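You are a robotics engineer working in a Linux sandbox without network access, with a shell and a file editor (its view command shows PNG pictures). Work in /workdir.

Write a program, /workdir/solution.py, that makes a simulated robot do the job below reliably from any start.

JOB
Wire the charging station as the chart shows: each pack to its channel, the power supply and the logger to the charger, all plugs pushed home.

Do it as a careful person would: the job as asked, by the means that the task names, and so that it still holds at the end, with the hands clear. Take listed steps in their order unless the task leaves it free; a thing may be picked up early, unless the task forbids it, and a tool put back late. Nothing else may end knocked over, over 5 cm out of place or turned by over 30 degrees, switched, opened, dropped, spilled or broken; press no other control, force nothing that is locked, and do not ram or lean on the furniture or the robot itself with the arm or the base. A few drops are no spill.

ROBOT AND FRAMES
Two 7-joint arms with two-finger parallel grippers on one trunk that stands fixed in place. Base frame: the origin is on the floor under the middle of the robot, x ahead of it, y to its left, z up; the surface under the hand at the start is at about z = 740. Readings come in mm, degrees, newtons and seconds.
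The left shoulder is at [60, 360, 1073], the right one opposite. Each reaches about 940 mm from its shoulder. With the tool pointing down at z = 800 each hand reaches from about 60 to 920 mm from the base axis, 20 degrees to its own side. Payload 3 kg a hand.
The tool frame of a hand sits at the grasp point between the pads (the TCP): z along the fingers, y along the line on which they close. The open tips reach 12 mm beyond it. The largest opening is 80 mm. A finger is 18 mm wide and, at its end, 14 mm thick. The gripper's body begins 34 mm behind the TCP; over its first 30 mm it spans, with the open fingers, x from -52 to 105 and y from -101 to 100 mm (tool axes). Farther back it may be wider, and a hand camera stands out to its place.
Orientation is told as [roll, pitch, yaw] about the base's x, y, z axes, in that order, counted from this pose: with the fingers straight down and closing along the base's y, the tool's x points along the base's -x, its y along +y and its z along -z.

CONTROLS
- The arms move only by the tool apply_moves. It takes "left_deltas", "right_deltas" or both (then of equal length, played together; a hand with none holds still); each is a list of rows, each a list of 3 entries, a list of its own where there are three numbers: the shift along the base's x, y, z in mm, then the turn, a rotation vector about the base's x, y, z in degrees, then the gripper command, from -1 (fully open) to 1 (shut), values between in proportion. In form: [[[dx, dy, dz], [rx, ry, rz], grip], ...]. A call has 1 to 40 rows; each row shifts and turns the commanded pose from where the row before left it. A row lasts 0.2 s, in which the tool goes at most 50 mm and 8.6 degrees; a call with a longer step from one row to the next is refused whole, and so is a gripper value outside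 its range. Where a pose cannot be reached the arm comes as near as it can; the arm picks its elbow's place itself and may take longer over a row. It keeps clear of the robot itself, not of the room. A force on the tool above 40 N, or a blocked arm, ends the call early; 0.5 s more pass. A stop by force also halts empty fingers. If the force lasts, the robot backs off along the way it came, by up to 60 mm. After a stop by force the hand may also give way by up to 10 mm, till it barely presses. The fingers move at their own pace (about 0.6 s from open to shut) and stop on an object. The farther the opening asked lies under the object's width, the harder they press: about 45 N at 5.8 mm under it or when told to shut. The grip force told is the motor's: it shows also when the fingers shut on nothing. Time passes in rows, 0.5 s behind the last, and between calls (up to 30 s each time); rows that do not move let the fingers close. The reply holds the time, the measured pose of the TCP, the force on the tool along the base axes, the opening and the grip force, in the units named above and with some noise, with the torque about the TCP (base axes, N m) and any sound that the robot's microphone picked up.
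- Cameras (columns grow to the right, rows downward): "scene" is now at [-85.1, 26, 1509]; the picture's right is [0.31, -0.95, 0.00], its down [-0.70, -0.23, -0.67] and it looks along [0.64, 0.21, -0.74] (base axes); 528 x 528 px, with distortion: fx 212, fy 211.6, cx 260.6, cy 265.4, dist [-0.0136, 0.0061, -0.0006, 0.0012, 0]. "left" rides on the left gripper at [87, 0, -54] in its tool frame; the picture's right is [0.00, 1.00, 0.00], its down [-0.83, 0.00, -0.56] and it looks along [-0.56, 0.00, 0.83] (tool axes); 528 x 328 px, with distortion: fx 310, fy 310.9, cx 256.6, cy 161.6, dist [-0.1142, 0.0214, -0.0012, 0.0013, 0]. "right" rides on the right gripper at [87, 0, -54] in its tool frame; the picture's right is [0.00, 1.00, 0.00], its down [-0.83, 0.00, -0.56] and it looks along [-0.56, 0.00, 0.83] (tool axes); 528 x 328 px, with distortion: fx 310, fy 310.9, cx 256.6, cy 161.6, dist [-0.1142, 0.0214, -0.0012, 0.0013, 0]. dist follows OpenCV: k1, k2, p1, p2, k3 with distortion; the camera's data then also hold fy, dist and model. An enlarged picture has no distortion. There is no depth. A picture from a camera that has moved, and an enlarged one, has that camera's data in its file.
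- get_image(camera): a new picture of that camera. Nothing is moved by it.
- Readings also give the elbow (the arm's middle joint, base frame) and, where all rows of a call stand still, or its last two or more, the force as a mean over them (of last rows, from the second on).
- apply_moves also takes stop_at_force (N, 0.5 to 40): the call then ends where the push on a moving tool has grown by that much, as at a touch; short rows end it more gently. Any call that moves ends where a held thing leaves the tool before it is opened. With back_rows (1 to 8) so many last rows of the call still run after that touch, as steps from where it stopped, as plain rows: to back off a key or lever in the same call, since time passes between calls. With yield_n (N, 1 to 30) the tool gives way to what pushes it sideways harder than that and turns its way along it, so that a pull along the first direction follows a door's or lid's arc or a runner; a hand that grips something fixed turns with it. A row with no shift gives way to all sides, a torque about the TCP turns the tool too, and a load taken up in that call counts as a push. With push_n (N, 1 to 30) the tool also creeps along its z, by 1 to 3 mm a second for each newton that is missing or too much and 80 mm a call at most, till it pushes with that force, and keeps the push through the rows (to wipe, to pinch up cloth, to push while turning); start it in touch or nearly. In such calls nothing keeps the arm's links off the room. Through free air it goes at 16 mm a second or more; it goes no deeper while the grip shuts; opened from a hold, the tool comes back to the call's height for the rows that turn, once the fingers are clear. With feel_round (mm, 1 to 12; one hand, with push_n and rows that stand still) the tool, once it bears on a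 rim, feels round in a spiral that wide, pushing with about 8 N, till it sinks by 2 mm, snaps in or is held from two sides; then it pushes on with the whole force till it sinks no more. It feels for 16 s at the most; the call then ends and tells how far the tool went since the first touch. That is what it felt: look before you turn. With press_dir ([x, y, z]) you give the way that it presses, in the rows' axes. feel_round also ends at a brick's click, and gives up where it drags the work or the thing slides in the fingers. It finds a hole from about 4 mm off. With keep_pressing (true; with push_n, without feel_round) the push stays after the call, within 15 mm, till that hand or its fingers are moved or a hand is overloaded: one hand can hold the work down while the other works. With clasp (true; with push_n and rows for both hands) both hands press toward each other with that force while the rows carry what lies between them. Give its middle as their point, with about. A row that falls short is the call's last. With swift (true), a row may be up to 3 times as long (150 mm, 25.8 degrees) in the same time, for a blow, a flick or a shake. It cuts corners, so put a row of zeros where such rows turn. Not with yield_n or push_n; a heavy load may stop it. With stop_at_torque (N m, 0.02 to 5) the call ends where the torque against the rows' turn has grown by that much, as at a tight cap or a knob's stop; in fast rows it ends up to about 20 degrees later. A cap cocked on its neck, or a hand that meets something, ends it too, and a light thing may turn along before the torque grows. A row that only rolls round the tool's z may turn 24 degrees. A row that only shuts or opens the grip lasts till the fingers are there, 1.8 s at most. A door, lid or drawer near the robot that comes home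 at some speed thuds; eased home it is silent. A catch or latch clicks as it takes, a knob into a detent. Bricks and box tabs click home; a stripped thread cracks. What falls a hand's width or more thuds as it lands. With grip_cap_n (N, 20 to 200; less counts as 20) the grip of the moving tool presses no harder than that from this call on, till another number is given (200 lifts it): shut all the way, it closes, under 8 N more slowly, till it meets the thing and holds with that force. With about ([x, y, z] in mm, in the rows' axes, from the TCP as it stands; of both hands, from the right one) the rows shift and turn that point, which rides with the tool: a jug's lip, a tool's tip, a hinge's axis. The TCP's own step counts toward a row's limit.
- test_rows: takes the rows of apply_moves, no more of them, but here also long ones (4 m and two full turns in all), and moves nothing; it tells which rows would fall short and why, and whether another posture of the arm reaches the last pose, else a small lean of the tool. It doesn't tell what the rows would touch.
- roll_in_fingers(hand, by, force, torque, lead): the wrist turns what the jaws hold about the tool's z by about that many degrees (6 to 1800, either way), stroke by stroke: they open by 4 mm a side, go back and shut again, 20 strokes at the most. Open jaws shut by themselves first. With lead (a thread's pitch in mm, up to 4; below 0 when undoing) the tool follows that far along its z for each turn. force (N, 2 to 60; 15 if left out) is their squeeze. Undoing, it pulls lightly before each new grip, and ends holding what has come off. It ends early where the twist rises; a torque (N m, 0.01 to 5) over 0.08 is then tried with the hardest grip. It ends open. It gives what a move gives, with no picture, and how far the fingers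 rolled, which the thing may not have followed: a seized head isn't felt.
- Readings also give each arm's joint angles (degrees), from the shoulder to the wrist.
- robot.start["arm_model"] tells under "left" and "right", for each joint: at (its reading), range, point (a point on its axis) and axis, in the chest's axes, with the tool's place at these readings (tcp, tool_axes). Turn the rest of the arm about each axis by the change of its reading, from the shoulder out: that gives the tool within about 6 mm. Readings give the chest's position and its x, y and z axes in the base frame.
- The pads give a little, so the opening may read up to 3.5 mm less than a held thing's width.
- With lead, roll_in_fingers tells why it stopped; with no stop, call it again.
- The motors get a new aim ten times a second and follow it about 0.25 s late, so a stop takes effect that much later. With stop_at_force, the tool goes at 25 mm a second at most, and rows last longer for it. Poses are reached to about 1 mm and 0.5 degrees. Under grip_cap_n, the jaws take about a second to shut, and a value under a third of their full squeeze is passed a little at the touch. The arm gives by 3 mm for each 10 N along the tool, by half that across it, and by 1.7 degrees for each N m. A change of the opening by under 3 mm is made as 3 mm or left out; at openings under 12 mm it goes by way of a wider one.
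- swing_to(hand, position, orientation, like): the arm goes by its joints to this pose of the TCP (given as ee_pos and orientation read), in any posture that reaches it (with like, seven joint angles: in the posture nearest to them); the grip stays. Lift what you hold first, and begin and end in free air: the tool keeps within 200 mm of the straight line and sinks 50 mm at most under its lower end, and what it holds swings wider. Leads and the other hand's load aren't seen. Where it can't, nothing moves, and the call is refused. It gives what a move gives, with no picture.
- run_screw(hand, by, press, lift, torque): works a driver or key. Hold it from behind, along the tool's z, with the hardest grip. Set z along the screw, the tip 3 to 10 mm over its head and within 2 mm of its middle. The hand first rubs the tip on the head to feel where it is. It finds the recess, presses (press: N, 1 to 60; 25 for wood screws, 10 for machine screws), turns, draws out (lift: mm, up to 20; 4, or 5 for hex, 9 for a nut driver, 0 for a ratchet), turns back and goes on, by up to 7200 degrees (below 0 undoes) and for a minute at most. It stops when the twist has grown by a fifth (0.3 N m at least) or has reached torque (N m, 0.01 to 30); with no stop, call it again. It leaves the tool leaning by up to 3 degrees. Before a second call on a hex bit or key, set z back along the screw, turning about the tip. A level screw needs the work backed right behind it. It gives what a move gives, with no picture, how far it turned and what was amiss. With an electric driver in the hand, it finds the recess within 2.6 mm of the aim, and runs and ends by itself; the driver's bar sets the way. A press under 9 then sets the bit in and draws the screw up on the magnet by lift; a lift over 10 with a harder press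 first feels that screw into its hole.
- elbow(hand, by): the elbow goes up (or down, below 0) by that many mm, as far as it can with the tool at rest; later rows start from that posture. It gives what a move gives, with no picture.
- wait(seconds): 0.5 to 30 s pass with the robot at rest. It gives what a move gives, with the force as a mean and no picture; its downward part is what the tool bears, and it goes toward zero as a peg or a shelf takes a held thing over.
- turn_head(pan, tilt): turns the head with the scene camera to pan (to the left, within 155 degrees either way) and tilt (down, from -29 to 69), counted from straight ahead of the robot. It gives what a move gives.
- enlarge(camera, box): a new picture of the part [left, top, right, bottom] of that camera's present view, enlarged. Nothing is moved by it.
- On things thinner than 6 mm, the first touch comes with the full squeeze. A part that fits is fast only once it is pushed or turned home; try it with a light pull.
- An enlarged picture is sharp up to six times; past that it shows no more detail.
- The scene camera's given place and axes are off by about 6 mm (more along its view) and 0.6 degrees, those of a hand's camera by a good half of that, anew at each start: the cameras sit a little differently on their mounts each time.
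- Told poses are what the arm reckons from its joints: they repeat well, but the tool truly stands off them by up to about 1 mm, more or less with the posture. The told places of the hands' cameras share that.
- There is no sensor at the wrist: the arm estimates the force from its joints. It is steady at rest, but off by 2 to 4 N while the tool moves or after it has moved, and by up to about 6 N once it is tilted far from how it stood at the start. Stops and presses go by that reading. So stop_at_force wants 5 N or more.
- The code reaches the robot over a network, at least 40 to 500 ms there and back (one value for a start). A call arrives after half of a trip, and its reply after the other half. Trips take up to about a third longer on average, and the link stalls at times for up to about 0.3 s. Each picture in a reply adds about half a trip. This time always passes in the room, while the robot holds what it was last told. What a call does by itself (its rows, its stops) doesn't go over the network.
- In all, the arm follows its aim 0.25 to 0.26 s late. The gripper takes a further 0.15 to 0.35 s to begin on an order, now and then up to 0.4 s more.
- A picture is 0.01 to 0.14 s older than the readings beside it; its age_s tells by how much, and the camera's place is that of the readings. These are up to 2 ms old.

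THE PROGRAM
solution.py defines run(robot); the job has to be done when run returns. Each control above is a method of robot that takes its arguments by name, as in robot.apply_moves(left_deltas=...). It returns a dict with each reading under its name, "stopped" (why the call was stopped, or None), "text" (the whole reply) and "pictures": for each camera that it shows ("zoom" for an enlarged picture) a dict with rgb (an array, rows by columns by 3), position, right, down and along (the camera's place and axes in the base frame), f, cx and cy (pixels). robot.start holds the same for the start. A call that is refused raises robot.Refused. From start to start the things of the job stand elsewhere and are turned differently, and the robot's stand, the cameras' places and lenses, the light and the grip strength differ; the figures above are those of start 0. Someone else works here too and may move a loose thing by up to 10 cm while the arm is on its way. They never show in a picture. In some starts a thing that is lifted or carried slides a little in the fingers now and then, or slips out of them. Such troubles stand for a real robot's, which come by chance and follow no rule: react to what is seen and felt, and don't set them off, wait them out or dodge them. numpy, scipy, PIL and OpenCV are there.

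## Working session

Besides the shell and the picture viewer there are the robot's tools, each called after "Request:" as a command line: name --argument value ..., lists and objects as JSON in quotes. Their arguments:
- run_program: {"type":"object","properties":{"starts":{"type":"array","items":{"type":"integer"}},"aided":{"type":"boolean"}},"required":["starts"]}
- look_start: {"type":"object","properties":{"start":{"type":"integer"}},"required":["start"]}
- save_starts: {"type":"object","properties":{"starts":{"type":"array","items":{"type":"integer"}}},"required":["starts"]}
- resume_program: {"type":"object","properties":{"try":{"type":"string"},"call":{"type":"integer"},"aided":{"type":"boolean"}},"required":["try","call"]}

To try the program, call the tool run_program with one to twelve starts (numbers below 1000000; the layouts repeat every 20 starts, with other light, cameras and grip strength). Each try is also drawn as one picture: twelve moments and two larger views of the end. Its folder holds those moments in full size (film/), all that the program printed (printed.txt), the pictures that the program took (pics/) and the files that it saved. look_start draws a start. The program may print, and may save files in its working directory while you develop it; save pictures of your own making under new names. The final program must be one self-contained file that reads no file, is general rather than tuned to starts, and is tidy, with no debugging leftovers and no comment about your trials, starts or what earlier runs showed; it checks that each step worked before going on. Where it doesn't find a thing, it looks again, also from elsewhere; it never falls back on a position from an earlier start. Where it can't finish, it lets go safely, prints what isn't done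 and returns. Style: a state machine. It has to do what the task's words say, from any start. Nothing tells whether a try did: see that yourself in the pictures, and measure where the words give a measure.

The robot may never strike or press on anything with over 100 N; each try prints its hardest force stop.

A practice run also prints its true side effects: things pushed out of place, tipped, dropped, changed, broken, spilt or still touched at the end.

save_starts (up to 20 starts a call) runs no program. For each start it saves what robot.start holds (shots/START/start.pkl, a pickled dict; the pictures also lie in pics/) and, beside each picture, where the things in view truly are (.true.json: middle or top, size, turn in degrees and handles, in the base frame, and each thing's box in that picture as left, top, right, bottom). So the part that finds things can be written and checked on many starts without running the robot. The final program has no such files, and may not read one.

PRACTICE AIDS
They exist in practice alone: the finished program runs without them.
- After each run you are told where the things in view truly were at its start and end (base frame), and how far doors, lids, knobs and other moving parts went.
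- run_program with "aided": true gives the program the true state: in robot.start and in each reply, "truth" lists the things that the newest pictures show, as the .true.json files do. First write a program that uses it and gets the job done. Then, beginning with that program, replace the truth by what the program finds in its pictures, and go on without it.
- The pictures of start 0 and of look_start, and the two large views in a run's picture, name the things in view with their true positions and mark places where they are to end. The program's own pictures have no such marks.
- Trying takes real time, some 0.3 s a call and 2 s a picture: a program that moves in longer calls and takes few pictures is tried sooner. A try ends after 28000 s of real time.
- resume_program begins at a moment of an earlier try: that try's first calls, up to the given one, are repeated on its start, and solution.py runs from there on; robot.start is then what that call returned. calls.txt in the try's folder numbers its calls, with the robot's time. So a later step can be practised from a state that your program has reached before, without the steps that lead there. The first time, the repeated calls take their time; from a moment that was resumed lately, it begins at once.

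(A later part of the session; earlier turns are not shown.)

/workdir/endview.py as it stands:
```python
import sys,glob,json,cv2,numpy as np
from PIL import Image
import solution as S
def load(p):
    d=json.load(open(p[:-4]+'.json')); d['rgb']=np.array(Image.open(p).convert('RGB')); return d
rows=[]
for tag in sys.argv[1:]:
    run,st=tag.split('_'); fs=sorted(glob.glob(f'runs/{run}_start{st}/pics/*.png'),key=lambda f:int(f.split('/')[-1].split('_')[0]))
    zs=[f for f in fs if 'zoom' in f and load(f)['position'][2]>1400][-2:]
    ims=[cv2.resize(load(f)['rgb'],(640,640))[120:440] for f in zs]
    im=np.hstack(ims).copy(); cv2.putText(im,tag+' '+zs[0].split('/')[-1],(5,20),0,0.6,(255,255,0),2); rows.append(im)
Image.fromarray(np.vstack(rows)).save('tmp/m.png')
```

View /workdir/tmp/m1.png

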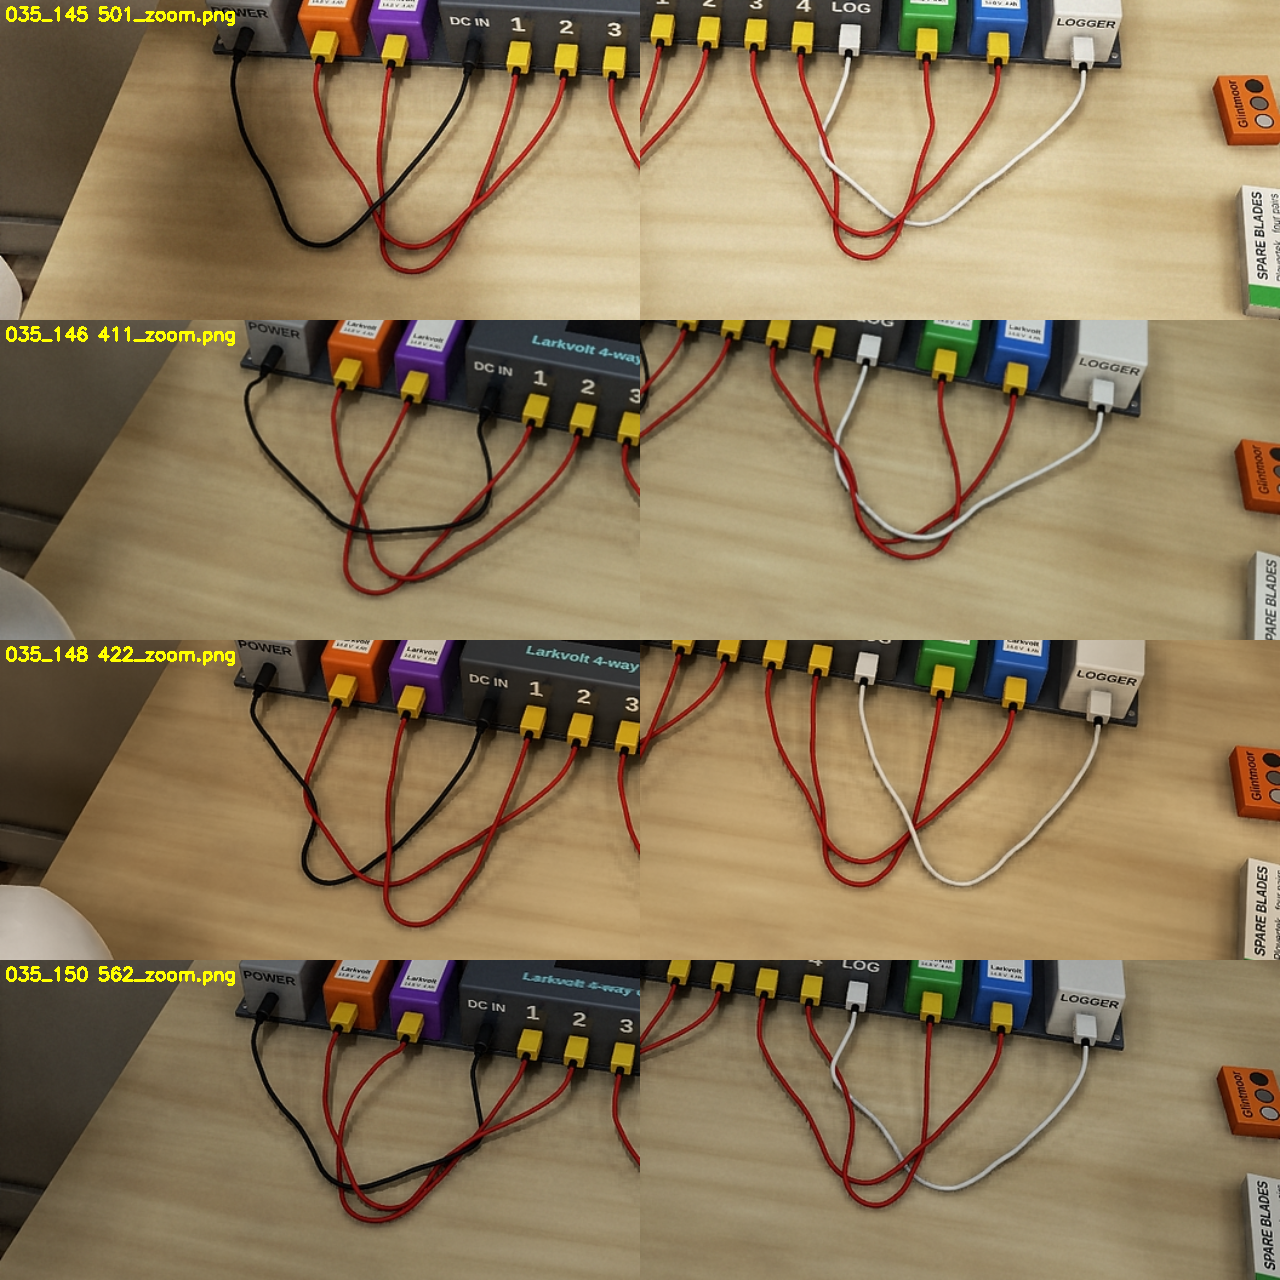

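View /workdir/tmp/m2.png

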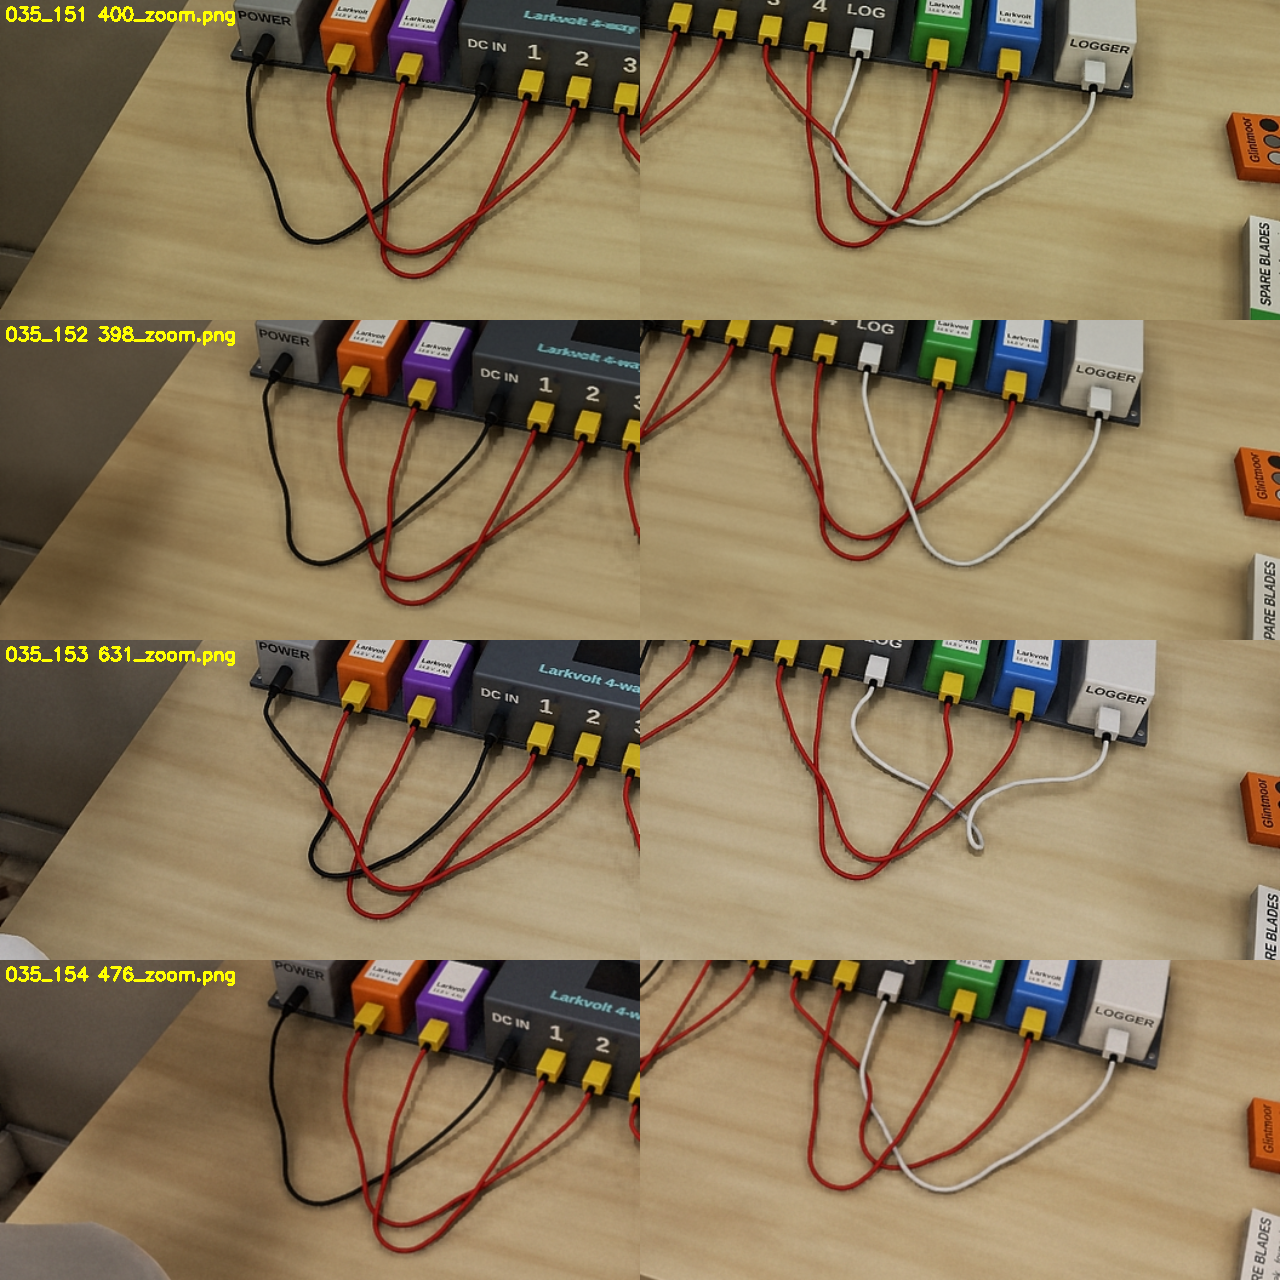

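View /workdir/runs/035_start140/pics/006_zoom.png

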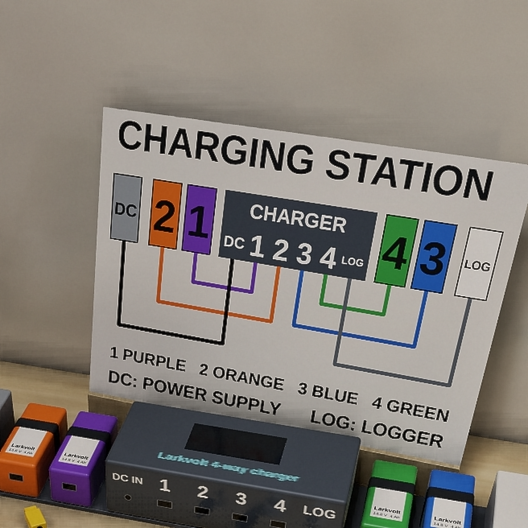

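Request:
run_program --starts '[155,156,157,158,159,161,189,207,178,181,209,227]'

```text
start 155: the program ran to its end; ended at 1105 s after 536 calls; force stops 0; side effects: none; picture: runs/036_start155/film.png
truly, at the start (base frame, mm): black power lead middle [420.0, 333.0, 743.0]; black power plug middle [541.0, 307.0, 746.0], turned -113.0 degrees; black power plug middle [521.0, 262.0, 746.0], turned -111.0 degrees; red charging lead middle [398.0, 471.0, 743.0]; yellow charging plug middle [505.0, 532.0, 746.0], turned -71.0 degrees; yellow charging plug middle [520.0, 487.0, 746.0], turned -71.0 degrees; red charging lead middle [376.0, 314.0, 745.0]; yellow charging plug middle [474.0, 392.0, 746.0], turned -58.0 degrees; yellow charging plug middle [490.0, 352.0, 746.0], turned -58.0 degrees; red charging lead middle [368.0, 99.0, 743.0]; yellow charging plug middle [490.0, 84.0, 746.0], turned -109.0 degrees; yellow charging plug middle [475.0, 38.0, 746.0], turned -109.0 degrees; red charging lead middle [434.0, -111.0, 743.0]; yellow charging plug middle [535.0, -41.0, 746.0], turned -66.0 degrees; yellow charging plug middle [554.0, -85.0, 746.0], turned -66.0 degrees; white data lead middle [378.0, 173.0, 743.0]
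truly, at the end (base frame, mm): black power lead middle [491.0, 408.0, 757.0]; black power plug middle [592.0, 520.0, 772.0], turned -90.0 degrees; black power plug middle [592.0, 325.0, 772.0], turned -90.0 degrees; red charging lead middle [473.0, 338.0, 756.0]; yellow charging plug middle [591.0, 390.0, 772.0], turned -90.0 degrees; yellow charging plug middle [591.0, 285.0, 772.0], turned -90.0 degrees; red charging lead middle [485.0, 359.0, 755.0]; yellow charging plug middle [591.0, 450.0, 772.0], turned -90.0 degrees; yellow charging plug middle [591.0, 245.0, 772.0], turned -90.0 degrees; red charging lead middle [475.0, 109.0, 753.0]; yellow charging plug middle [591.0, 165.0, 772.0], turned -90.0 degrees; yellow charging plug middle [591.0, 60.0, 772.0], turned -90.0 degrees; red charging lead middle [485.0, 90.0, 757.0]; yellow charging plug middle [591.0, 205.0, 772.0], turned -90.0 degrees; yellow charging plug middle [591.0, 0.0, 772.0], turned -90.0 degrees; white data lead middle [485.0, 48.0, 757.0]
The chart gives channels 1 to 4 to: purple, orange, blue, green
GAUGE: the left hand did not get there
All twelve plugs are home.

start 156: the program ran to its end; ended at 981 s after 495 calls; force stops 0; side effects: none; picture: runs/036_start156/film.png
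truly, at the start (base frame, mm): black power lead middle [519.0, 167.0, 743.0]; black power plug middle [643.0, 170.0, 746.0], turned -100.0 degrees; black power plug middle [635.0, 122.0, 746.0], turned -100.0 degrees; red charging lead middle [575.0, 482.0, 743.0]; yellow charging plug middle [698.0, 480.0, 746.0], turned -102.0 degrees; yellow charging plug middle [688.0, 433.0, 746.0], turned -102.0 degrees; red charging lead middle [610.0, 262.0, 743.0]; yellow charging plug middle [728.0, 298.0, 746.0], turned -84.0 degrees; yellow charging plug middle [733.0, 250.0, 746.0], turned -84.0 degrees; red charging lead middle [614.0, -109.0, 746.0]; yellow charging plug middle [706.0, -29.0, 746.0], turned -63.0 degrees; yellow charging plug middle [728.0, -72.0, 746.0], turned -63.0 degrees; red charging lead middle [512.0, -86.0, 743.0]; yellow charging plug middle [635.0, -83.0, 746.0], turned -100.0 degrees; yellow charging plug middle [627.0, -130.0, 746.0], turned -100.0 degrees; white data lead middle [611.0, 84.0, 743.0]
truly, at the end (base frame, mm): black power lead middle [631.0, 319.0, 757.0]; red charging lead middle [632.0, 248.0, 758.0]; yellow charging plug middle [741.0, 350.0, 772.0], turned -90.0 degrees; yellow charging plug middle [741.0, 145.0, 772.0], turned -90.0 degrees; red charging lead middle [624.0, 236.0, 754.0]; yellow charging plug middle [741.0, 290.0, 772.0], turned -90.0 degrees; yellow charging plug middle [741.0, 185.0, 772.0], turned -90.0 degrees; red charging lead middle [624.0, 9.0, 756.0]; yellow charging plug middle [741.0, 65.0, 772.0], turned -90.0 degrees; yellow charging plug middle [741.0, -40.0, 772.0], turned -90.0 degrees; red charging lead middle [634.0, 9.0, 761.0]; yellow charging plug middle [741.0, 105.0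, 772.0], turned -90.0 degrees; yellow charging plug middle [741.0, -100.0, 772.0], turned -90.0 degrees; white data lead middle [632.0, -84.0, 755.0]; white data plug middle [741.0, 25.0, 772.0], turned -90.0 degrees; white data plug middle [742.0, -170.0, 772.0], turned -90.0 degrees
The chart gives channels 1 to 4 to: purple, orange, blue, green
PINCH: the fingers did not get a clean hold of the yellow lead
PINCH: the fingers did not get a clean hold of the yellow lead
All twelve plugs are home.

start 157: the program ran to its end; ended at 780 s after 424 calls; force stops 0; side effects: none; picture: runs/036_start157/film.png
truly, at the start (base frame, mm): black power lead middle [530.0, 179.0, 743.0]; black power plug middle [653.0, 169.0, 746.0], turned -105.0 degrees; black power plug middle [640.0, 123.0, 746.0], turned -105.0 degrees; red charging lead middle [498.0, 494.0, 743.0]; yellow charging plug middle [616.0, 459.0, 746.0], turned -118.0 degrees; yellow charging plug middle [593.0, 417.0, 746.0], turned -118.0 degrees; red charging lead middle [553.0, 305.0, 743.0]; yellow charging plug middle [670.0, 343.0, 746.0], turned -83.0 degrees; yellow charging plug middle [676.0, 295.0, 746.0], turned -83.0 degrees; red charging lead middle [595.0, 26.0, 743.0]; yellow charging plug middle [718.0, 31.0, 746.0], turned -99.0 degrees; yellow charging plug middle [711.0, -17.0, 746.0], turned -99.0 degrees; red charging lead middle [493.0, -26.0, 743.0]; yellow charging plug middle [615.0, -43.0, 746.0], turned -109.0 degrees; yellow charging plug middle [599.0, -88.0, 746.0], turned -109.0 degrees; white data lead middle [581.0, 104.0, 744.0]
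truly, at the end (base frame, mm): black power lead middle [630.0, 371.0, 757.0]; black power plug middle [742.0, 275.0, 772.0], turned -90.0 degrees; red charging lead middle [623.0, 287.0, 756.0]; yellow charging plug middle [741.0, 235.0, 772.0], turned -90.0 degrees; red charging lead middle [632.0, 297.0, 756.0]; yellow charging plug middle [741.0, 195.0, 772.0], turned -90.0 degrees; red charging lead middle [624.0, 55.0, 754.0]; yellow charging plug middle [741.0, 115.0, 772.0], turned -90.0 degrees; yellow charging plug middle [741.0, 10.0, 772.0], turned -90.0 degrees; red charging lead middle [632.0, 52.0, 758.0]; yellow charging plug middle [741.0, 155.0, 772.0], turned -90.0 degrees; yellow charging plug middle [741.0, -50.0, 772.0], turned -90.0 degrees; white data lead middle [640.0, 2.0, 758.0]; white data plug middle [742.0, 75.0, 772.0], turned -90.0 degrees; white data plug middle [742.0, -120.0, 772.0], turned -90.0 degrees; teal mailer left front ear middle [487.0, -431.0, 741.0], turned to -0.0 degrees (shut 90.0, open 0.0)
truly, parts that move: teal mailer left front ear turns from 90 (shut) to 0 (open) degrees: -0 at the start, -0 to -0 on the way, -0 at the end
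The chart gives channels 1 to 4 to: purple, orange, blue, green
All twelve plugs are home.

start 158: the program ran to its end; ended at 709 s after 352 calls; force stops 0; side effects: none; picture: runs/036_start158/film.png
truly, at the start (base frame, mm): black power lead middle [513.0, 169.0, 744.0]; black power plug middle [627.0, 202.0, 747.0], turned 108.0 degrees; black power plug middle [633.0, 168.0, 746.0], turned 85.0 degrees; red charging lead middle [398.0, 379.0, 742.0]; yellow charging plug middle [521.0, 383.0, 746.0], turned -99.0 degrees; yellow charging plug middle [513.0, 336.0, 746.0], turned -99.0 degrees; red charging lead middle [524.0, 274.0, 743.0]; yellow charging plug middle [628.0, 339.0, 746.0], turned -69.0 degrees; yellow charging plug middle [645.0, 295.0, 746.0], turned -69.0 degrees; red charging lead middle [483.0, -94.0, 745.0]; yellow charging plug middle [566.0, -5.0, 746.0], turned -56.0 degrees; yellow charging plug middle [598.0, -45.0, 746.0], turned -59.0 degrees; red charging lead middle [511.0, -139.0, 744.0]; yellow charging plug middle [630.0, -170.0, 746.0], turned -117.0 degrees; yellow charging plug middle [609.0, -213.0, 746.0], turned -117.0 degrees; white data lead middle [540.0, 107.0, 744.0]
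truly, at the end (base frame, mm): black power lead middle [584.0, 329.0, 757.0]; black power plug middle [692.0, 225.0, 772.0], turned 91.0 degrees; red charging lead middle [573.0, 241.0, 754.0]; yellow charging plug middle [691.0, 185.0, 772.0], turned -90.0 degrees; red charging lead middle [597.0, 263.0, 760.0]; yellow charging plug middle [691.0, 145.0, 772.0], turned -90.0 degrees; red charging lead middle [574.0, 12.0, 754.0]; yellow charging plug middle [691.0, 65.0, 772.0], turned -90.0 degrees; yellow charging plug middle [691.0, -40.0, 772.0], turned -90.0 degrees; red charging lead middle [582.0, 3.0, 758.0]; yellow charging plug middle [691.0, 105.0, 772.0], turned -90.0 degrees; yellow charging plug middle [691.0, -100.0, 772.0], turned -90.0 degrees; white data lead middle [583.0, -64.0, 755.0]; white data plug middle [692.0, 25.0, 772.0], turned -90.0 degrees; white data plug middle [692.0, -170.0, 772.0], turned -90.0 degrees; teal mailer left front ear middle [437.0, -481.0, 741.0], turned to -0.0 degrees (shut 90.0, open 0.0)
truly, parts that move: teal mailer left front ear turns from 90 (shut) to 0 (open) degrees: -0 at the start, -0 to -0 on the way, -0 at the end
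The chart gives channels 1 to 4 to: purple, orange, blue, green
All twelve plugs are home.

start 159: the program ran to its end; ended at 744 s after 348 calls; force stops 0; side effects: none; picture: runs/036_start159/film.png
truly, at the start (base frame, mm): black power lead middle [559.0, 89.0, 743.0]; black power plug middle [656.0, 116.0, 746.0], turned -55.0 degrees; black power plug middle [684.0, 77.0, 746.0], turned -55.0 degrees; red charging lead middle [471.0, 430.0, 743.0]; yellow charging plug middle [594.0, 421.0, 746.0], turned -106.0 degrees; yellow charging plug middle [581.0, 375.0, 746.0], turned -106.0 degrees; red charging lead middle [443.0, 276.0, 743.0]; yellow charging plug middle [560.0, 312.0, 746.0], turned -85.0 degrees; yellow charging plug middle [565.0, 264.0, 746.0], turned -85.0 degrees; red charging lead middle [461.0, -34.0, 744.0]; yellow charging plug middle [584.0, -38.0, 746.0], turned -103.0 degrees; yellow charging plug middle [572.0, -87.0, 746.0], turned -102.0 degrees; red charging lead middle [535.0, -95.0, 743.0]; yellow charging plug middle [655.0, -68.0, 746.0], turned -89.0 degrees; yellow charging plug middle [656.0, -116.0, 746.0], turned -89.0 degrees; white data lead middle [466.0, 50.0, 743.0]
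truly, at the end (base frame, mm): black power lead middle [587.0, 340.0, 758.0]; black power plug middle [692.0, 225.0, 772.0], turned -90.0 degrees; red charging lead middle [573.0, 239.0, 757.0]; yellow charging plug middle [691.0, 290.0, 772.0], turned -90.0 degrees; yellow charging plug middle [691.0, 185.0, 772.0], turned -90.0 degrees; red charging lead middle [583.0, 250.0, 755.0]; yellow charging plug middle [691.0, 350.0, 772.0], turned -90.0 degrees; yellow charging plug middle [691.0, 145.0, 772.0], turned -90.0 degrees; red charging lead middle [583.0, -3.0, 756.0]; yellow charging plug middle [691.0, 105.0, 772.0], turned -90.0 degrees; yellow charging plug middle [691.0, -100.0, 772.0], turned -90.0 degrees; red charging lead middle [574.0, 4.0, 755.0]; yellow charging plug middle [691.0, 65.0, 771.0], turned -90.0 degrees; yellow charging plug middle [691.0, -40.0, 772.0], turned -90.0 degrees; white data lead middle [596.0, -38.0, 759.0]; white data plug middle [691.0, 25.0, 772.0], turned -90.0 degrees
The chart gives channels 1 to 4 to: purple, orange, blue, green
GAUGE: the left hand did not get there
All twelve plugs are home.

start 161: the program ran to its end; ended at 664 s after 345 calls; force stops 0; side effects: none; picture: runs/036_start161/film.png
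truly, at the start (base frame, mm): black power lead middle [603.0, 318.0, 745.0]; black power plug middle [722.0, 285.0, 746.0], turned -116.0 degrees; black power plug middle [699.0, 241.0, 746.0], turned -118.0 degrees; red charging lead middle [543.0, 491.0, 743.0]; yellow charging plug middle [666.0, 484.0, 746.0], turned -104.0 degrees; yellow charging plug middle [654.0, 438.0, 746.0], turned -104.0 degrees; red charging lead middle [643.0, 313.0, 743.0]; yellow charging plug middle [749.0, 375.0, 746.0], turned -71.0 degrees; yellow charging plug middle [764.0, 329.0, 746.0], turned -70.0 degrees; red charging lead middle [584.0, 32.0, 743.0]; yellow charging plug middle [706.0, 28.0, 746.0], turned -103.0 degrees; yellow charging plug middle [696.0, -19.0, 746.0], turned -103.0 degrees; red charging lead middle [615.0, -128.0, 743.0]; yellow charging plug middle [731.0, -90.0, 746.0], turned -83.0 degrees; yellow charging plug middle [737.0, -138.0, 746.0], turned -83.0 degrees; white data lead middle [657.0, 143.0, 743.0]
truly, at the end (base frame, mm): black power lead middle [684.0, 358.0, 754.0]; black power plug middle [792.0, 275.0, 772.0], turned -90.0 degrees; red charging lead middle [681.0, 303.0, 774.0]; yellow charging plug middle [791.0, 195.0, 772.0], turned -90.0 degrees; red charging lead middle [682.0, 308.0, 759.0]; yellow charging plug middle [791.0, 235.0, 772.0], turned -90.0 degrees; red charging lead middle [686.0, 41.0, 758.0]; yellow charging plug middle [791.0, 155.0, 772.0], turned -90.0 degrees; yellow charging plug middle [791.0, -50.0, 772.0], turned -90.0 degrees; red charging lead middle [676.0, 45.0, 758.0]; yellow charging plug middle [791.0, 115.0, 772.0], turned -90.0 degrees; yellow charging plug middle [791.0, 10.0, 772.0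], turned -90.0 degrees; white data lead middle [686.0, 0.0, 755.0]; white data plug middle [792.0, 75.0, 772.0], turned -90.0 degrees; white data plug middle [791.0, -120.0, 771.0], turned -90.0 degrees; teal mailer left front ear middle [537.0, -431.0, 741.0], turned to -0.0 degrees (shut 90.0, open 0.0)
truly, parts that move: teal mailer left front ear turns from 90 (shut) to 0 (open) degrees: -0 at the start, -0 to -0 on the way, -0 at the end; teal mailer front wall turns from 90 (shut) to 0 (open) degrees: 0 at the start, 0 to 0 on the way, 0 at the end
The chart gives channels 1 to 4 to: purple, orange, blue, green
All twelve plugs are home.

start 189: the program ran to its end; ended at 1147 s after 513 calls; force stops 1, the hardest at 40 N; side effects: none; picture: runs/036_start189/film.png
truly, at the start (base frame, mm): black power lead middle [569.0, 155.0, 744.0]; black power plug middle [651.0, 134.0, 746.0], turned -69.0 degrees; black power plug middle [668.0, 89.0, 746.0], turned -70.0 degrees; red charging lead middle [528.0, 427.0, 743.0]; yellow charging plug middle [649.0, 410.0, 746.0], turned -110.0 degrees; yellow charging plug middle [633.0, 364.0, 746.0], turned -110.0 degrees; red charging lead middle [443.0, 212.0, 743.0]; yellow charging plug middle [564.0, 228.0, 746.0], turned -89.0 degrees; yellow charging plug middle [561.0, 179.0, 746.0], turned -93.0 degrees; red charging lead middle [534.0, 10.0, 743.0]; yellow charging plug middle [656.0, -4.0, 746.0], turned -108.0 degrees; yellow charging plug middle [641.0, -50.0, 746.0], turned -108.0 degrees; red charging lead middle [538.0, -143.0, 743.0]; yellow charging plug middle [652.0, -97.0, 746.0], turned -79.0 degrees; yellow charging plug middle [661.0, -144.0, 746.0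], turned -79.0 degrees; white data lead middle [460.0, 111.0, 743.0]
truly, at the end (base frame, mm): black power lead middle [605.0, 312.0, 756.0]; black power plug middle [692.0, 225.0, 772.0], turned 89.0 degrees; red charging lead middle [599.0, 272.0, 754.0]; yellow charging plug middle [691.0, 350.0, 772.0], turned -90.0 degrees; yellow charging plug middle [691.0, 145.0, 772.0], turned -90.0 degrees; red charging lead middle [597.0, 285.0, 754.0]; yellow charging plug middle [691.0, 290.0, 772.0], turned -90.0 degrees; yellow charging plug middle [691.0, 185.0, 772.0], turned -90.0 degrees; red charging lead middle [574.0, 9.0, 754.0]; yellow charging plug middle [691.0, 65.0, 772.0], turned -90.0 degrees; yellow charging plug middle [691.0, -40.0, 772.0], turned -90.0 degrees; red charging lead middle [582.0, 3.0, 757.0]; yellow charging plug middle [691.0, 105.0, 772.0], turned -90.0 degrees; yellow charging plug middle [691.0, -100.0, 772.0], turned -90.0 degrees; white data lead middle [581.0, -73.0, 757.0]; white data plug middle [691.0, 25.0, 772.0], turned -90.0 degrees
The chart gives channels 1 to 4 to: purple, orange, blue, green
APPROACH: the cord of the black plug is not where it was
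APPROACH: the cord of the black plug is not where it was
APPROACH: the cord of the black plug is not where it was
PINCH: the fingers did not get a clean hold of the black lead
PINCH: the fingers did not get a clean hold of the black lead
PINCH: something is in the way of the black plug
APPROACH: the cord of the black plug is not where it was
APPROACH: the yellow plug is not where it was
All twelve plugs are home.

start 207: the program ran to its end; ended at 928 s after 459 calls; force stops 0; side effects: none; picture: runs/036_start207/film.png
truly, at the start (base frame, mm): black power lead middle [503.0, 149.0, 743.0]; black power plug middle [624.0, 175.0, 746.0], turned -89.0 degrees; black power plug middle [625.0, 127.0, 746.0], turned -89.0 degrees; red charging lead middle [498.0, 364.0, 743.0]; yellow charging plug middle [615.0, 404.0, 746.0], turned -85.0 degrees; yellow charging plug middle [620.0, 355.0, 746.0], turned -84.0 degrees; red charging lead middle [561.0, 325.0, 744.0]; yellow charging plug middle [677.0, 285.0, 746.0], turned -121.0 degrees; yellow charging plug middle [652.0, 243.0, 746.0], turned -121.0 degrees; red charging lead middle [452.0, -19.0, 743.0]; yellow charging plug middle [575.0, -15.0, 746.0], turned -100.0 degrees; yellow charging plug middle [567.0, -63.0, 746.0], turned -100.0 degrees; red charging lead middle [516.0, -147.0, 743.0]; yellow charging plug middle [631.0, -102.0, 746.0], turned -80.0 degrees; yellow charging plug middle [639.0, -149.0, 746.0], turned -80.0 degrees; white data lead middle [567.0, 9.0, 743.0]
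truly, at the end (base frame, mm): black power lead middle [581.0, 322.0, 756.0]; black power plug middle [692.0, 420.0, 772.0], turned -90.0 degrees; black power plug middle [692.0, 225.0, 772.0], turned -90.0 degrees; red charging lead middle [582.0, 247.0, 755.0]; yellow charging plug middle [691.0, 350.0, 772.0], turned -90.0 degrees; yellow charging plug middle [691.0, 145.0, 771.0], turned -90.0 degrees; red charging lead middle [579.0, 223.0, 755.0]; yellow charging plug middle [691.0, 290.0, 772.0], turned -90.0 degrees; yellow charging plug middle [691.0, 185.0, 772.0], turned -90.0 degrees; red charging lead middle [583.0, 6.0, 755.0]; yellow charging plug middle [691.0, 105.0, 772.0], turned -90.0 degrees; yellow charging plug middle [691.0, -100.0, 772.0], turned -90.0 degrees; red charging lead middle [576.0, -1.0, 757.0]; yellow charging plug middle [691.0, 65.0, 772.0], turned -90.0 degrees; yellow charging plug middle [691.0, -40.0, 772.0], turned -90.0 degrees; white data lead middle [587.0, -51.0, 759.0]
The chart gives channels 1 to 4 to: purple, orange, blue, green
TAKE: something is in the way of the yellow plug
PINCH: the fingers did not get a clean hold of the yellow lead
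TAKE: something is in the way of the yellow plug
PINCH: something is in the way of the yellow plug
GAUGE: the left hand did not get there
All twelve plugs are home.

start 178: the program ran to its end; ended at 892 s after 445 calls; force stops 0; side effects: none; picture: runs/036_start178/film.png
truly, at the start (base frame, mm): black power lead middle [513.0, 169.0, 744.0]; black power plug middle [627.0, 202.0, 747.0], turned 108.0 degrees; black power plug middle [633.0, 168.0, 746.0], turned 85.0 degrees; red charging lead middle [398.0, 379.0, 742.0]; yellow charging plug middle [521.0, 383.0, 746.0], turned -99.0 degrees; yellow charging plug middle [513.0, 336.0, 746.0], turned -99.0 degrees; red charging lead middle [524.0, 274.0, 743.0]; yellow charging plug middle [628.0, 339.0, 746.0], turned -69.0 degrees; yellow charging plug middle [645.0, 294.0, 746.0], turned -69.0 degrees; red charging lead middle [483.0, -94.0, 745.0]; yellow charging plug middle [566.0, -5.0, 746.0], turned -56.0 degrees; yellow charging plug middle [598.0, -45.0, 746.0], turned -59.0 degrees; red charging lead middle [511.0, -139.0, 744.0]; yellow charging plug middle [630.0, -170.0, 746.0], turned -117.0 degrees; yellow charging plug middle [609.0, -213.0, 746.0], turned -117.0 degrees; white data lead middle [540.0, 107.0, 744.0]
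truly, at the end (base frame, mm): black power lead middle [598.0, 323.0, 761.0]; black power plug middle [692.0, 225.0, 772.0], turned 90.0 degrees; red charging lead middle [582.0, 248.0, 758.0]; yellow charging plug middle [691.0, 350.0, 772.0], turned -90.0 degrees; yellow charging plug middle [691.0, 145.0, 772.0], turned -90.0 degrees; red charging lead middle [573.0, 236.0, 755.0]; yellow charging plug middle [691.0, 290.0, 772.0], turned -90.0 degrees; yellow charging plug middle [691.0, 185.0, 772.0], turned -90.0 degrees; red charging lead middle [574.0, 11.0, 755.0]; yellow charging plug middle [691.0, 65.0, 772.0], turned -90.0 degrees; yellow charging plug middle [691.0, -40.0, 772.0], turned -90.0 degrees; red charging lead middle [582.0, 3.0, 759.0]; yellow charging plug middle [691.0, 105.0, 772.0], turned -90.0 degrees; yellow charging plug middle [691.0, -100.0, 772.0], turned -90.0 degrees; white data lead middle [583.0, -64.0, 755.0]; white data plug middle [691.0, 25.0, 772.0], turned -90.0 degrees
The chart gives channels 1 to 4 to: purple, orange, blue, green
APPROACH: the black plug is not where it was
APPROACH: the black plug is not where it was
All twelve plugs are home.

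start 181: the program ran to its end; ended at 725 s after 372 calls; force stops 0; side effects: none; picture: runs/036_start181/film.png
truly, at the start (base frame, mm): black power lead middle [603.0, 318.0, 745.0]; black power plug middle [722.0, 286.0, 746.0], turned -116.0 degrees; black power plug middle [699.0, 241.0, 746.0], turned -118.0 degrees; red charging lead middle [543.0, 492.0, 743.0]; yellow charging plug middle [666.0, 485.0, 746.0], turned -104.0 degrees; yellow charging plug middle [654.0, 438.0, 746.0], turned -104.0 degrees; red charging lead middle [643.0, 313.0, 743.0]; yellow charging plug middle [749.0, 375.0, 746.0], turned -71.0 degrees; yellow charging plug middle [764.0, 330.0, 746.0], turned -70.0 degrees; red charging lead middle [584.0, 32.0, 743.0]; yellow charging plug middle [706.0, 28.0, 746.0], turned -103.0 degrees; yellow charging plug middle [696.0, -19.0, 746.0], turned -103.0 degrees; red charging lead middle [615.0, -128.0, 743.0]; yellow charging plug middle [731.0, -90.0, 746.0], turned -83.0 degrees; yellow charging plug middle [737.0, -137.0, 746.0], turned -83.0 degrees; white data lead middle [657.0, 144.0, 743.0]
truly, at the end (base frame, mm): black power lead middle [715.0, 352.0, 761.0]; black power plug middle [792.0, 470.0, 772.0], turned -88.0 degrees; black power plug middle [792.0, 275.0, 772.0], turned -90.0 degrees; red charging lead middle [675.0, 306.0, 764.0]; yellow charging plug middle [791.0, 340.0, 772.0], turned -90.0 degrees; yellow charging plug middle [791.0, 235.0, 772.0], turned -90.0 degrees; red charging lead middle [713.0, 336.0, 767.0]; yellow charging plug middle [791.0, 400.0, 772.0], turned -90.0 degrees; yellow charging plug middle [791.0, 195.0, 772.0], turned -91.0 degrees;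 red charging lead middle [686.0, 41.0, 757.0]; yellow charging plug middle [791.0, 155.0, 772.0], turned -90.0 degrees; yellow charging plug middle [791.0, -50.0, 772.0], turned -90.0 degrees; red charging lead middle [676.0, 44.0, 758.0]; yellow charging plug middle [791.0, 115.0, 772.0], turned -90.0 degrees; yellow charging plug middle [791.0, 10.0, 772.0], turned -90.0 degrees; white data lead middle [686.0, 0.0, 755.0]
truly, parts that move: teal mailer left inner wall turns from 90 (shut) to 0 (open) degrees: 0 at the start, 0 to 0 on the way, 0 at the end; teal mailer left front ear turns from 90 (shut) to 0 (open) degrees: -0 at the start, -0 to -0 on the way, -0 at the end; teal mailer front wall turns from 90 (shut) to 0 (open) degrees: 0 at the start, 0 to 0 on the way, 0 at the end; teal mailer left outer wall turns from 90 (shut) to 0 (open) degrees: -0 at the start, -0 to -0 on the way, -0 at the end; teal mailer left wall top turns from 90 (shut) to 0 (open) degrees: 0 at the start, 0 to 0 on the way, 0 at the end
The chart gives channels 1 to 4 to: purple, orange, blue, green
APPROACH: the cord of the black plug is not where it was
APPROACH: the cord of the black plug is not where it was
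All twelve plugs are home.

start 209: the program ran to its end; ended at 754 s after 393 calls; force stops 0; side effects: none; picture: runs/036_start209/film.png
truly, at the start (base frame, mm): black power lead middle [569.0, 155.0, 744.0]; black power plug middle [651.0, 133.0, 746.0], turned -69.0 degrees; black power plug middle [668.0, 88.0, 746.0], turned -70.0 degrees; red charging lead middle [528.0, 427.0, 743.0]; yellow charging plug middle [650.0, 409.0, 746.0], turned -110.0 degrees; yellow charging plug middle [633.0, 364.0, 746.0], turned -110.0 degrees; red charging lead middle [443.0, 211.0, 743.0]; yellow charging plug middle [564.0, 228.0, 746.0], turned -89.0 degrees; yellow charging plug middle [561.0, 179.0, 746.0], turned -93.0 degrees; red charging lead middle [534.0, 10.0, 743.0]; yellow charging plug middle [656.0, -5.0, 746.0], turned -108.0 degrees; yellow charging plug middle [641.0, -50.0, 746.0], turned -108.0 degrees; red charging lead middle [538.0, -144.0, 743.0]; yellow charging plug middle [652.0, -97.0, 746.0], turned -79.0 degrees; yellow charging plug middle [661.0, -144.0, 746.0], turned -79.0 degrees; white data lead middle [460.0, 111.0, 743.0]
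truly, at the end (base frame, mm): black power lead middle [592.0, 348.0, 756.0]; black power plug middle [692.0, 225.0, 772.0], turned -90.0 degrees; red charging lead middle [582.0, 249.0, 759.0]; yellow charging plug middle [691.0, 350.0, 772.0], turned -90.0 degrees; yellow charging plug middle [691.0, 145.0, 772.0], turned -90.0 degrees; red charging lead middle [573.0, 237.0, 755.0]; yellow charging plug middle [691.0, 290.0, 772.0], turned -90.0 degrees; yellow charging plug middle [691.0, 185.0, 772.0], turned -90.0 degrees; red charging lead middle [574.0, 9.0, 754.0]; yellow charging plug middle [691.0, 65.0, 772.0], turned -90.0 degrees; yellow charging plug middle [691.0, -40.0, 772.0], turned -90.0 degrees; red charging lead middle [582.0, 3.0, 757.0]; yellow charging plug middle [691.0, 105.0, 772.0], turned -90.0 degrees; yellow charging plug middle [691.0, -100.0, 772.0], turned -90.0 degrees; white data lead middle [580.0, -73.0, 757.0]; white data plug middle [691.0, 25.0, 772.0], turned -90.0 degrees
The chart gives channels 1 to 4 to: purple, orange, blue, green
GAUGE: the left hand did not get there
All twelve plugs are home.

start 227: the program ran to its end; ended at 1141 s after 582 calls; force stops 0; side effects: none; picture: runs/036_start227/film.png
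truly, at the start (base frame, mm): black power lead middle [503.0, 149.0, 743.0]; black power plug middle [624.0, 175.0, 746.0], turned -89.0 degrees; black power plug middle [625.0, 127.0, 746.0], turned -89.0 degrees; red charging lead middle [498.0, 364.0, 743.0]; yellow charging plug middle [615.0, 404.0, 746.0], turned -85.0 degrees; yellow charging plug middle [620.0, 355.0, 746.0], turned -84.0 degrees; red charging lead middle [561.0, 325.0, 744.0]; yellow charging plug middle [677.0, 285.0, 746.0], turned -121.0 degrees; yellow charging plug middle [652.0, 243.0, 746.0], turned -121.0 degrees; red charging lead middle [452.0, -19.0, 743.0]; yellow charging plug middle [575.0, -15.0, 746.0], turned -100.0 degrees; yellow charging plug middle [567.0, -63.0, 746.0], turned -100.0 degrees; red charging lead middle [516.0, -147.0, 743.0]; yellow charging plug middle [631.0, -102.0, 746.0], turned -80.0 degrees; yellow charging plug middle [639.0, -149.0, 746.0], turned -80.0 degrees; white data lead middle [567.0, 9.0, 743.0]
truly, at the end (base frame, mm): black power lead middle [581.0, 313.0, 757.0]; black power plug middle [692.0, 225.0, 772.0], turned -90.0 degrees; red charging lead middle [584.0, 251.0, 756.0]; yellow charging plug middle [691.0, 350.0, 772.0], turned -90.0 degrees; yellow charging plug middle [691.0, 145.0, 772.0], turned -90.0 degrees; red charging lead middle [576.0, 249.0, 753.0]; yellow charging plug middle [691.0, 290.0, 772.0], turned -90.0 degrees; yellow charging plug middle [691.0, 185.0, 772.0], turned -90.0 degrees; red charging lead middle [574.0, 13.0, 756.0]; yellow charging plug middle [691.0, 65.0, 772.0], turned -90.0 degrees; yellow charging plug middle [691.0, -40.0, 772.0], turned -90.0 degrees; red charging lead middle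 [582.0, 2.0, 758.0]; yellow charging plug middle [691.0, 105.0, 772.0], turned -90.0 degrees; yellow charging plug middle [691.0, -100.0, 772.0], turned -90.0 degrees; white data lead middle [591.0, -53.0, 758.0]; white data plug middle [692.0, 25.0, 772.0], turned -90.0 degrees
The chart gives channels 1 to 4 to: purple, orange, blue, green
TAKE: something is in the way of the yellow plug
PINCH: something is in the way of the yellow plug
TAKE: something is in the way of the yellow plug
All twelve plugs are home.
```

```bash
cd /workdir && cp solution.py old/sol_036_final.py && cp -r src old/src_v9 && python3 endview.py 036_155 036_156 036_157 036_158 && cp tmp/m.png tmp/m1.png && python3 endview.py 036_159 036_161 036_189 036_207 && cp tmp/m.png tmp/m2.png && python3 endview.py 036_178 036_181 036_209 036_227 && cp tmp/m.png tmp/m3.png; head -c 1500 runs/036_start159/calls.txt
```

```text
1 2.3 s apply_moves
2 5.5 s apply_moves
3 5.9 s get_image
4 6.8 s enlarge
5 7.3 s enlarge
6 8.1 s enlarge
7 8.7 s enlarge
8 11.3 s apply_moves
9 12.6 s apply_moves
10 12.9 s enlarge
11 14.9 s apply_moves
12 16.1 s apply_moves
13 16.4 s enlarge
14 18.3 s apply_moves
15 19.6 s apply_moves
16 19.9 s enlarge
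17 21.9 s apply_moves
18 22.2 s get_image
19 23.8 s apply_moves
20 24.1 s get_image
21 26.0 s apply_moves
22 26.4 s get_image
23 28.3 s apply_moves
24 28.6 s get_image
25 30.7 s apply_moves
26 31.0 s get_image
27 34.5 s apply_moves
28 39.1 s apply_moves
29 41.9 s apply_moves
30 43.1 s apply_moves
31 43.5 s enlarge
32 45.5 s apply_moves
33 46.7 s apply_moves
34 47.0 s enlarge
35 49.0 s apply_moves
36 50.2 s apply_moves
37 50.5 s enlarge
38 52.5 s apply_moves
39 52.8 s get_image
40 54.4 s apply_moves
41 54.7 s get_image
42 56.8 s apply_moves
43 57.2 s get_image
44 59.3 s apply_moves
45 59.6 s get_image
46 63.0 s apply_moves
47 67.3 s apply_moves
48 67.6 s enlarge
49 68.0 s enlarge
50 74.9 s apply_moves
51 75.2 s get_image
52 77.8 s apply_moves
53 78.1 s get_image
54 83.6 s apply_moves
55 85.3 s apply_moves
56 87.9 s apply_moves
57 88.2 s enlarge
58 90.7 s apply_moves
59 94.8 s apply_moves
60 96.8 s apply_moves
61 98.2 s apply_moves
62 101.0 s apply_moves
63 103.8 s apply_moves
64 104.1 s enlarge
65 104.6 s enlarge
66 110.7 s apply_moves
67 111.0 s get_image
68 113.6 s apply_moves
69 113.9 s get_image
70 119.4 s apply_moves
71 121.1 s apply_moves
72 123.9 s apply_moves
73 124.2 
```

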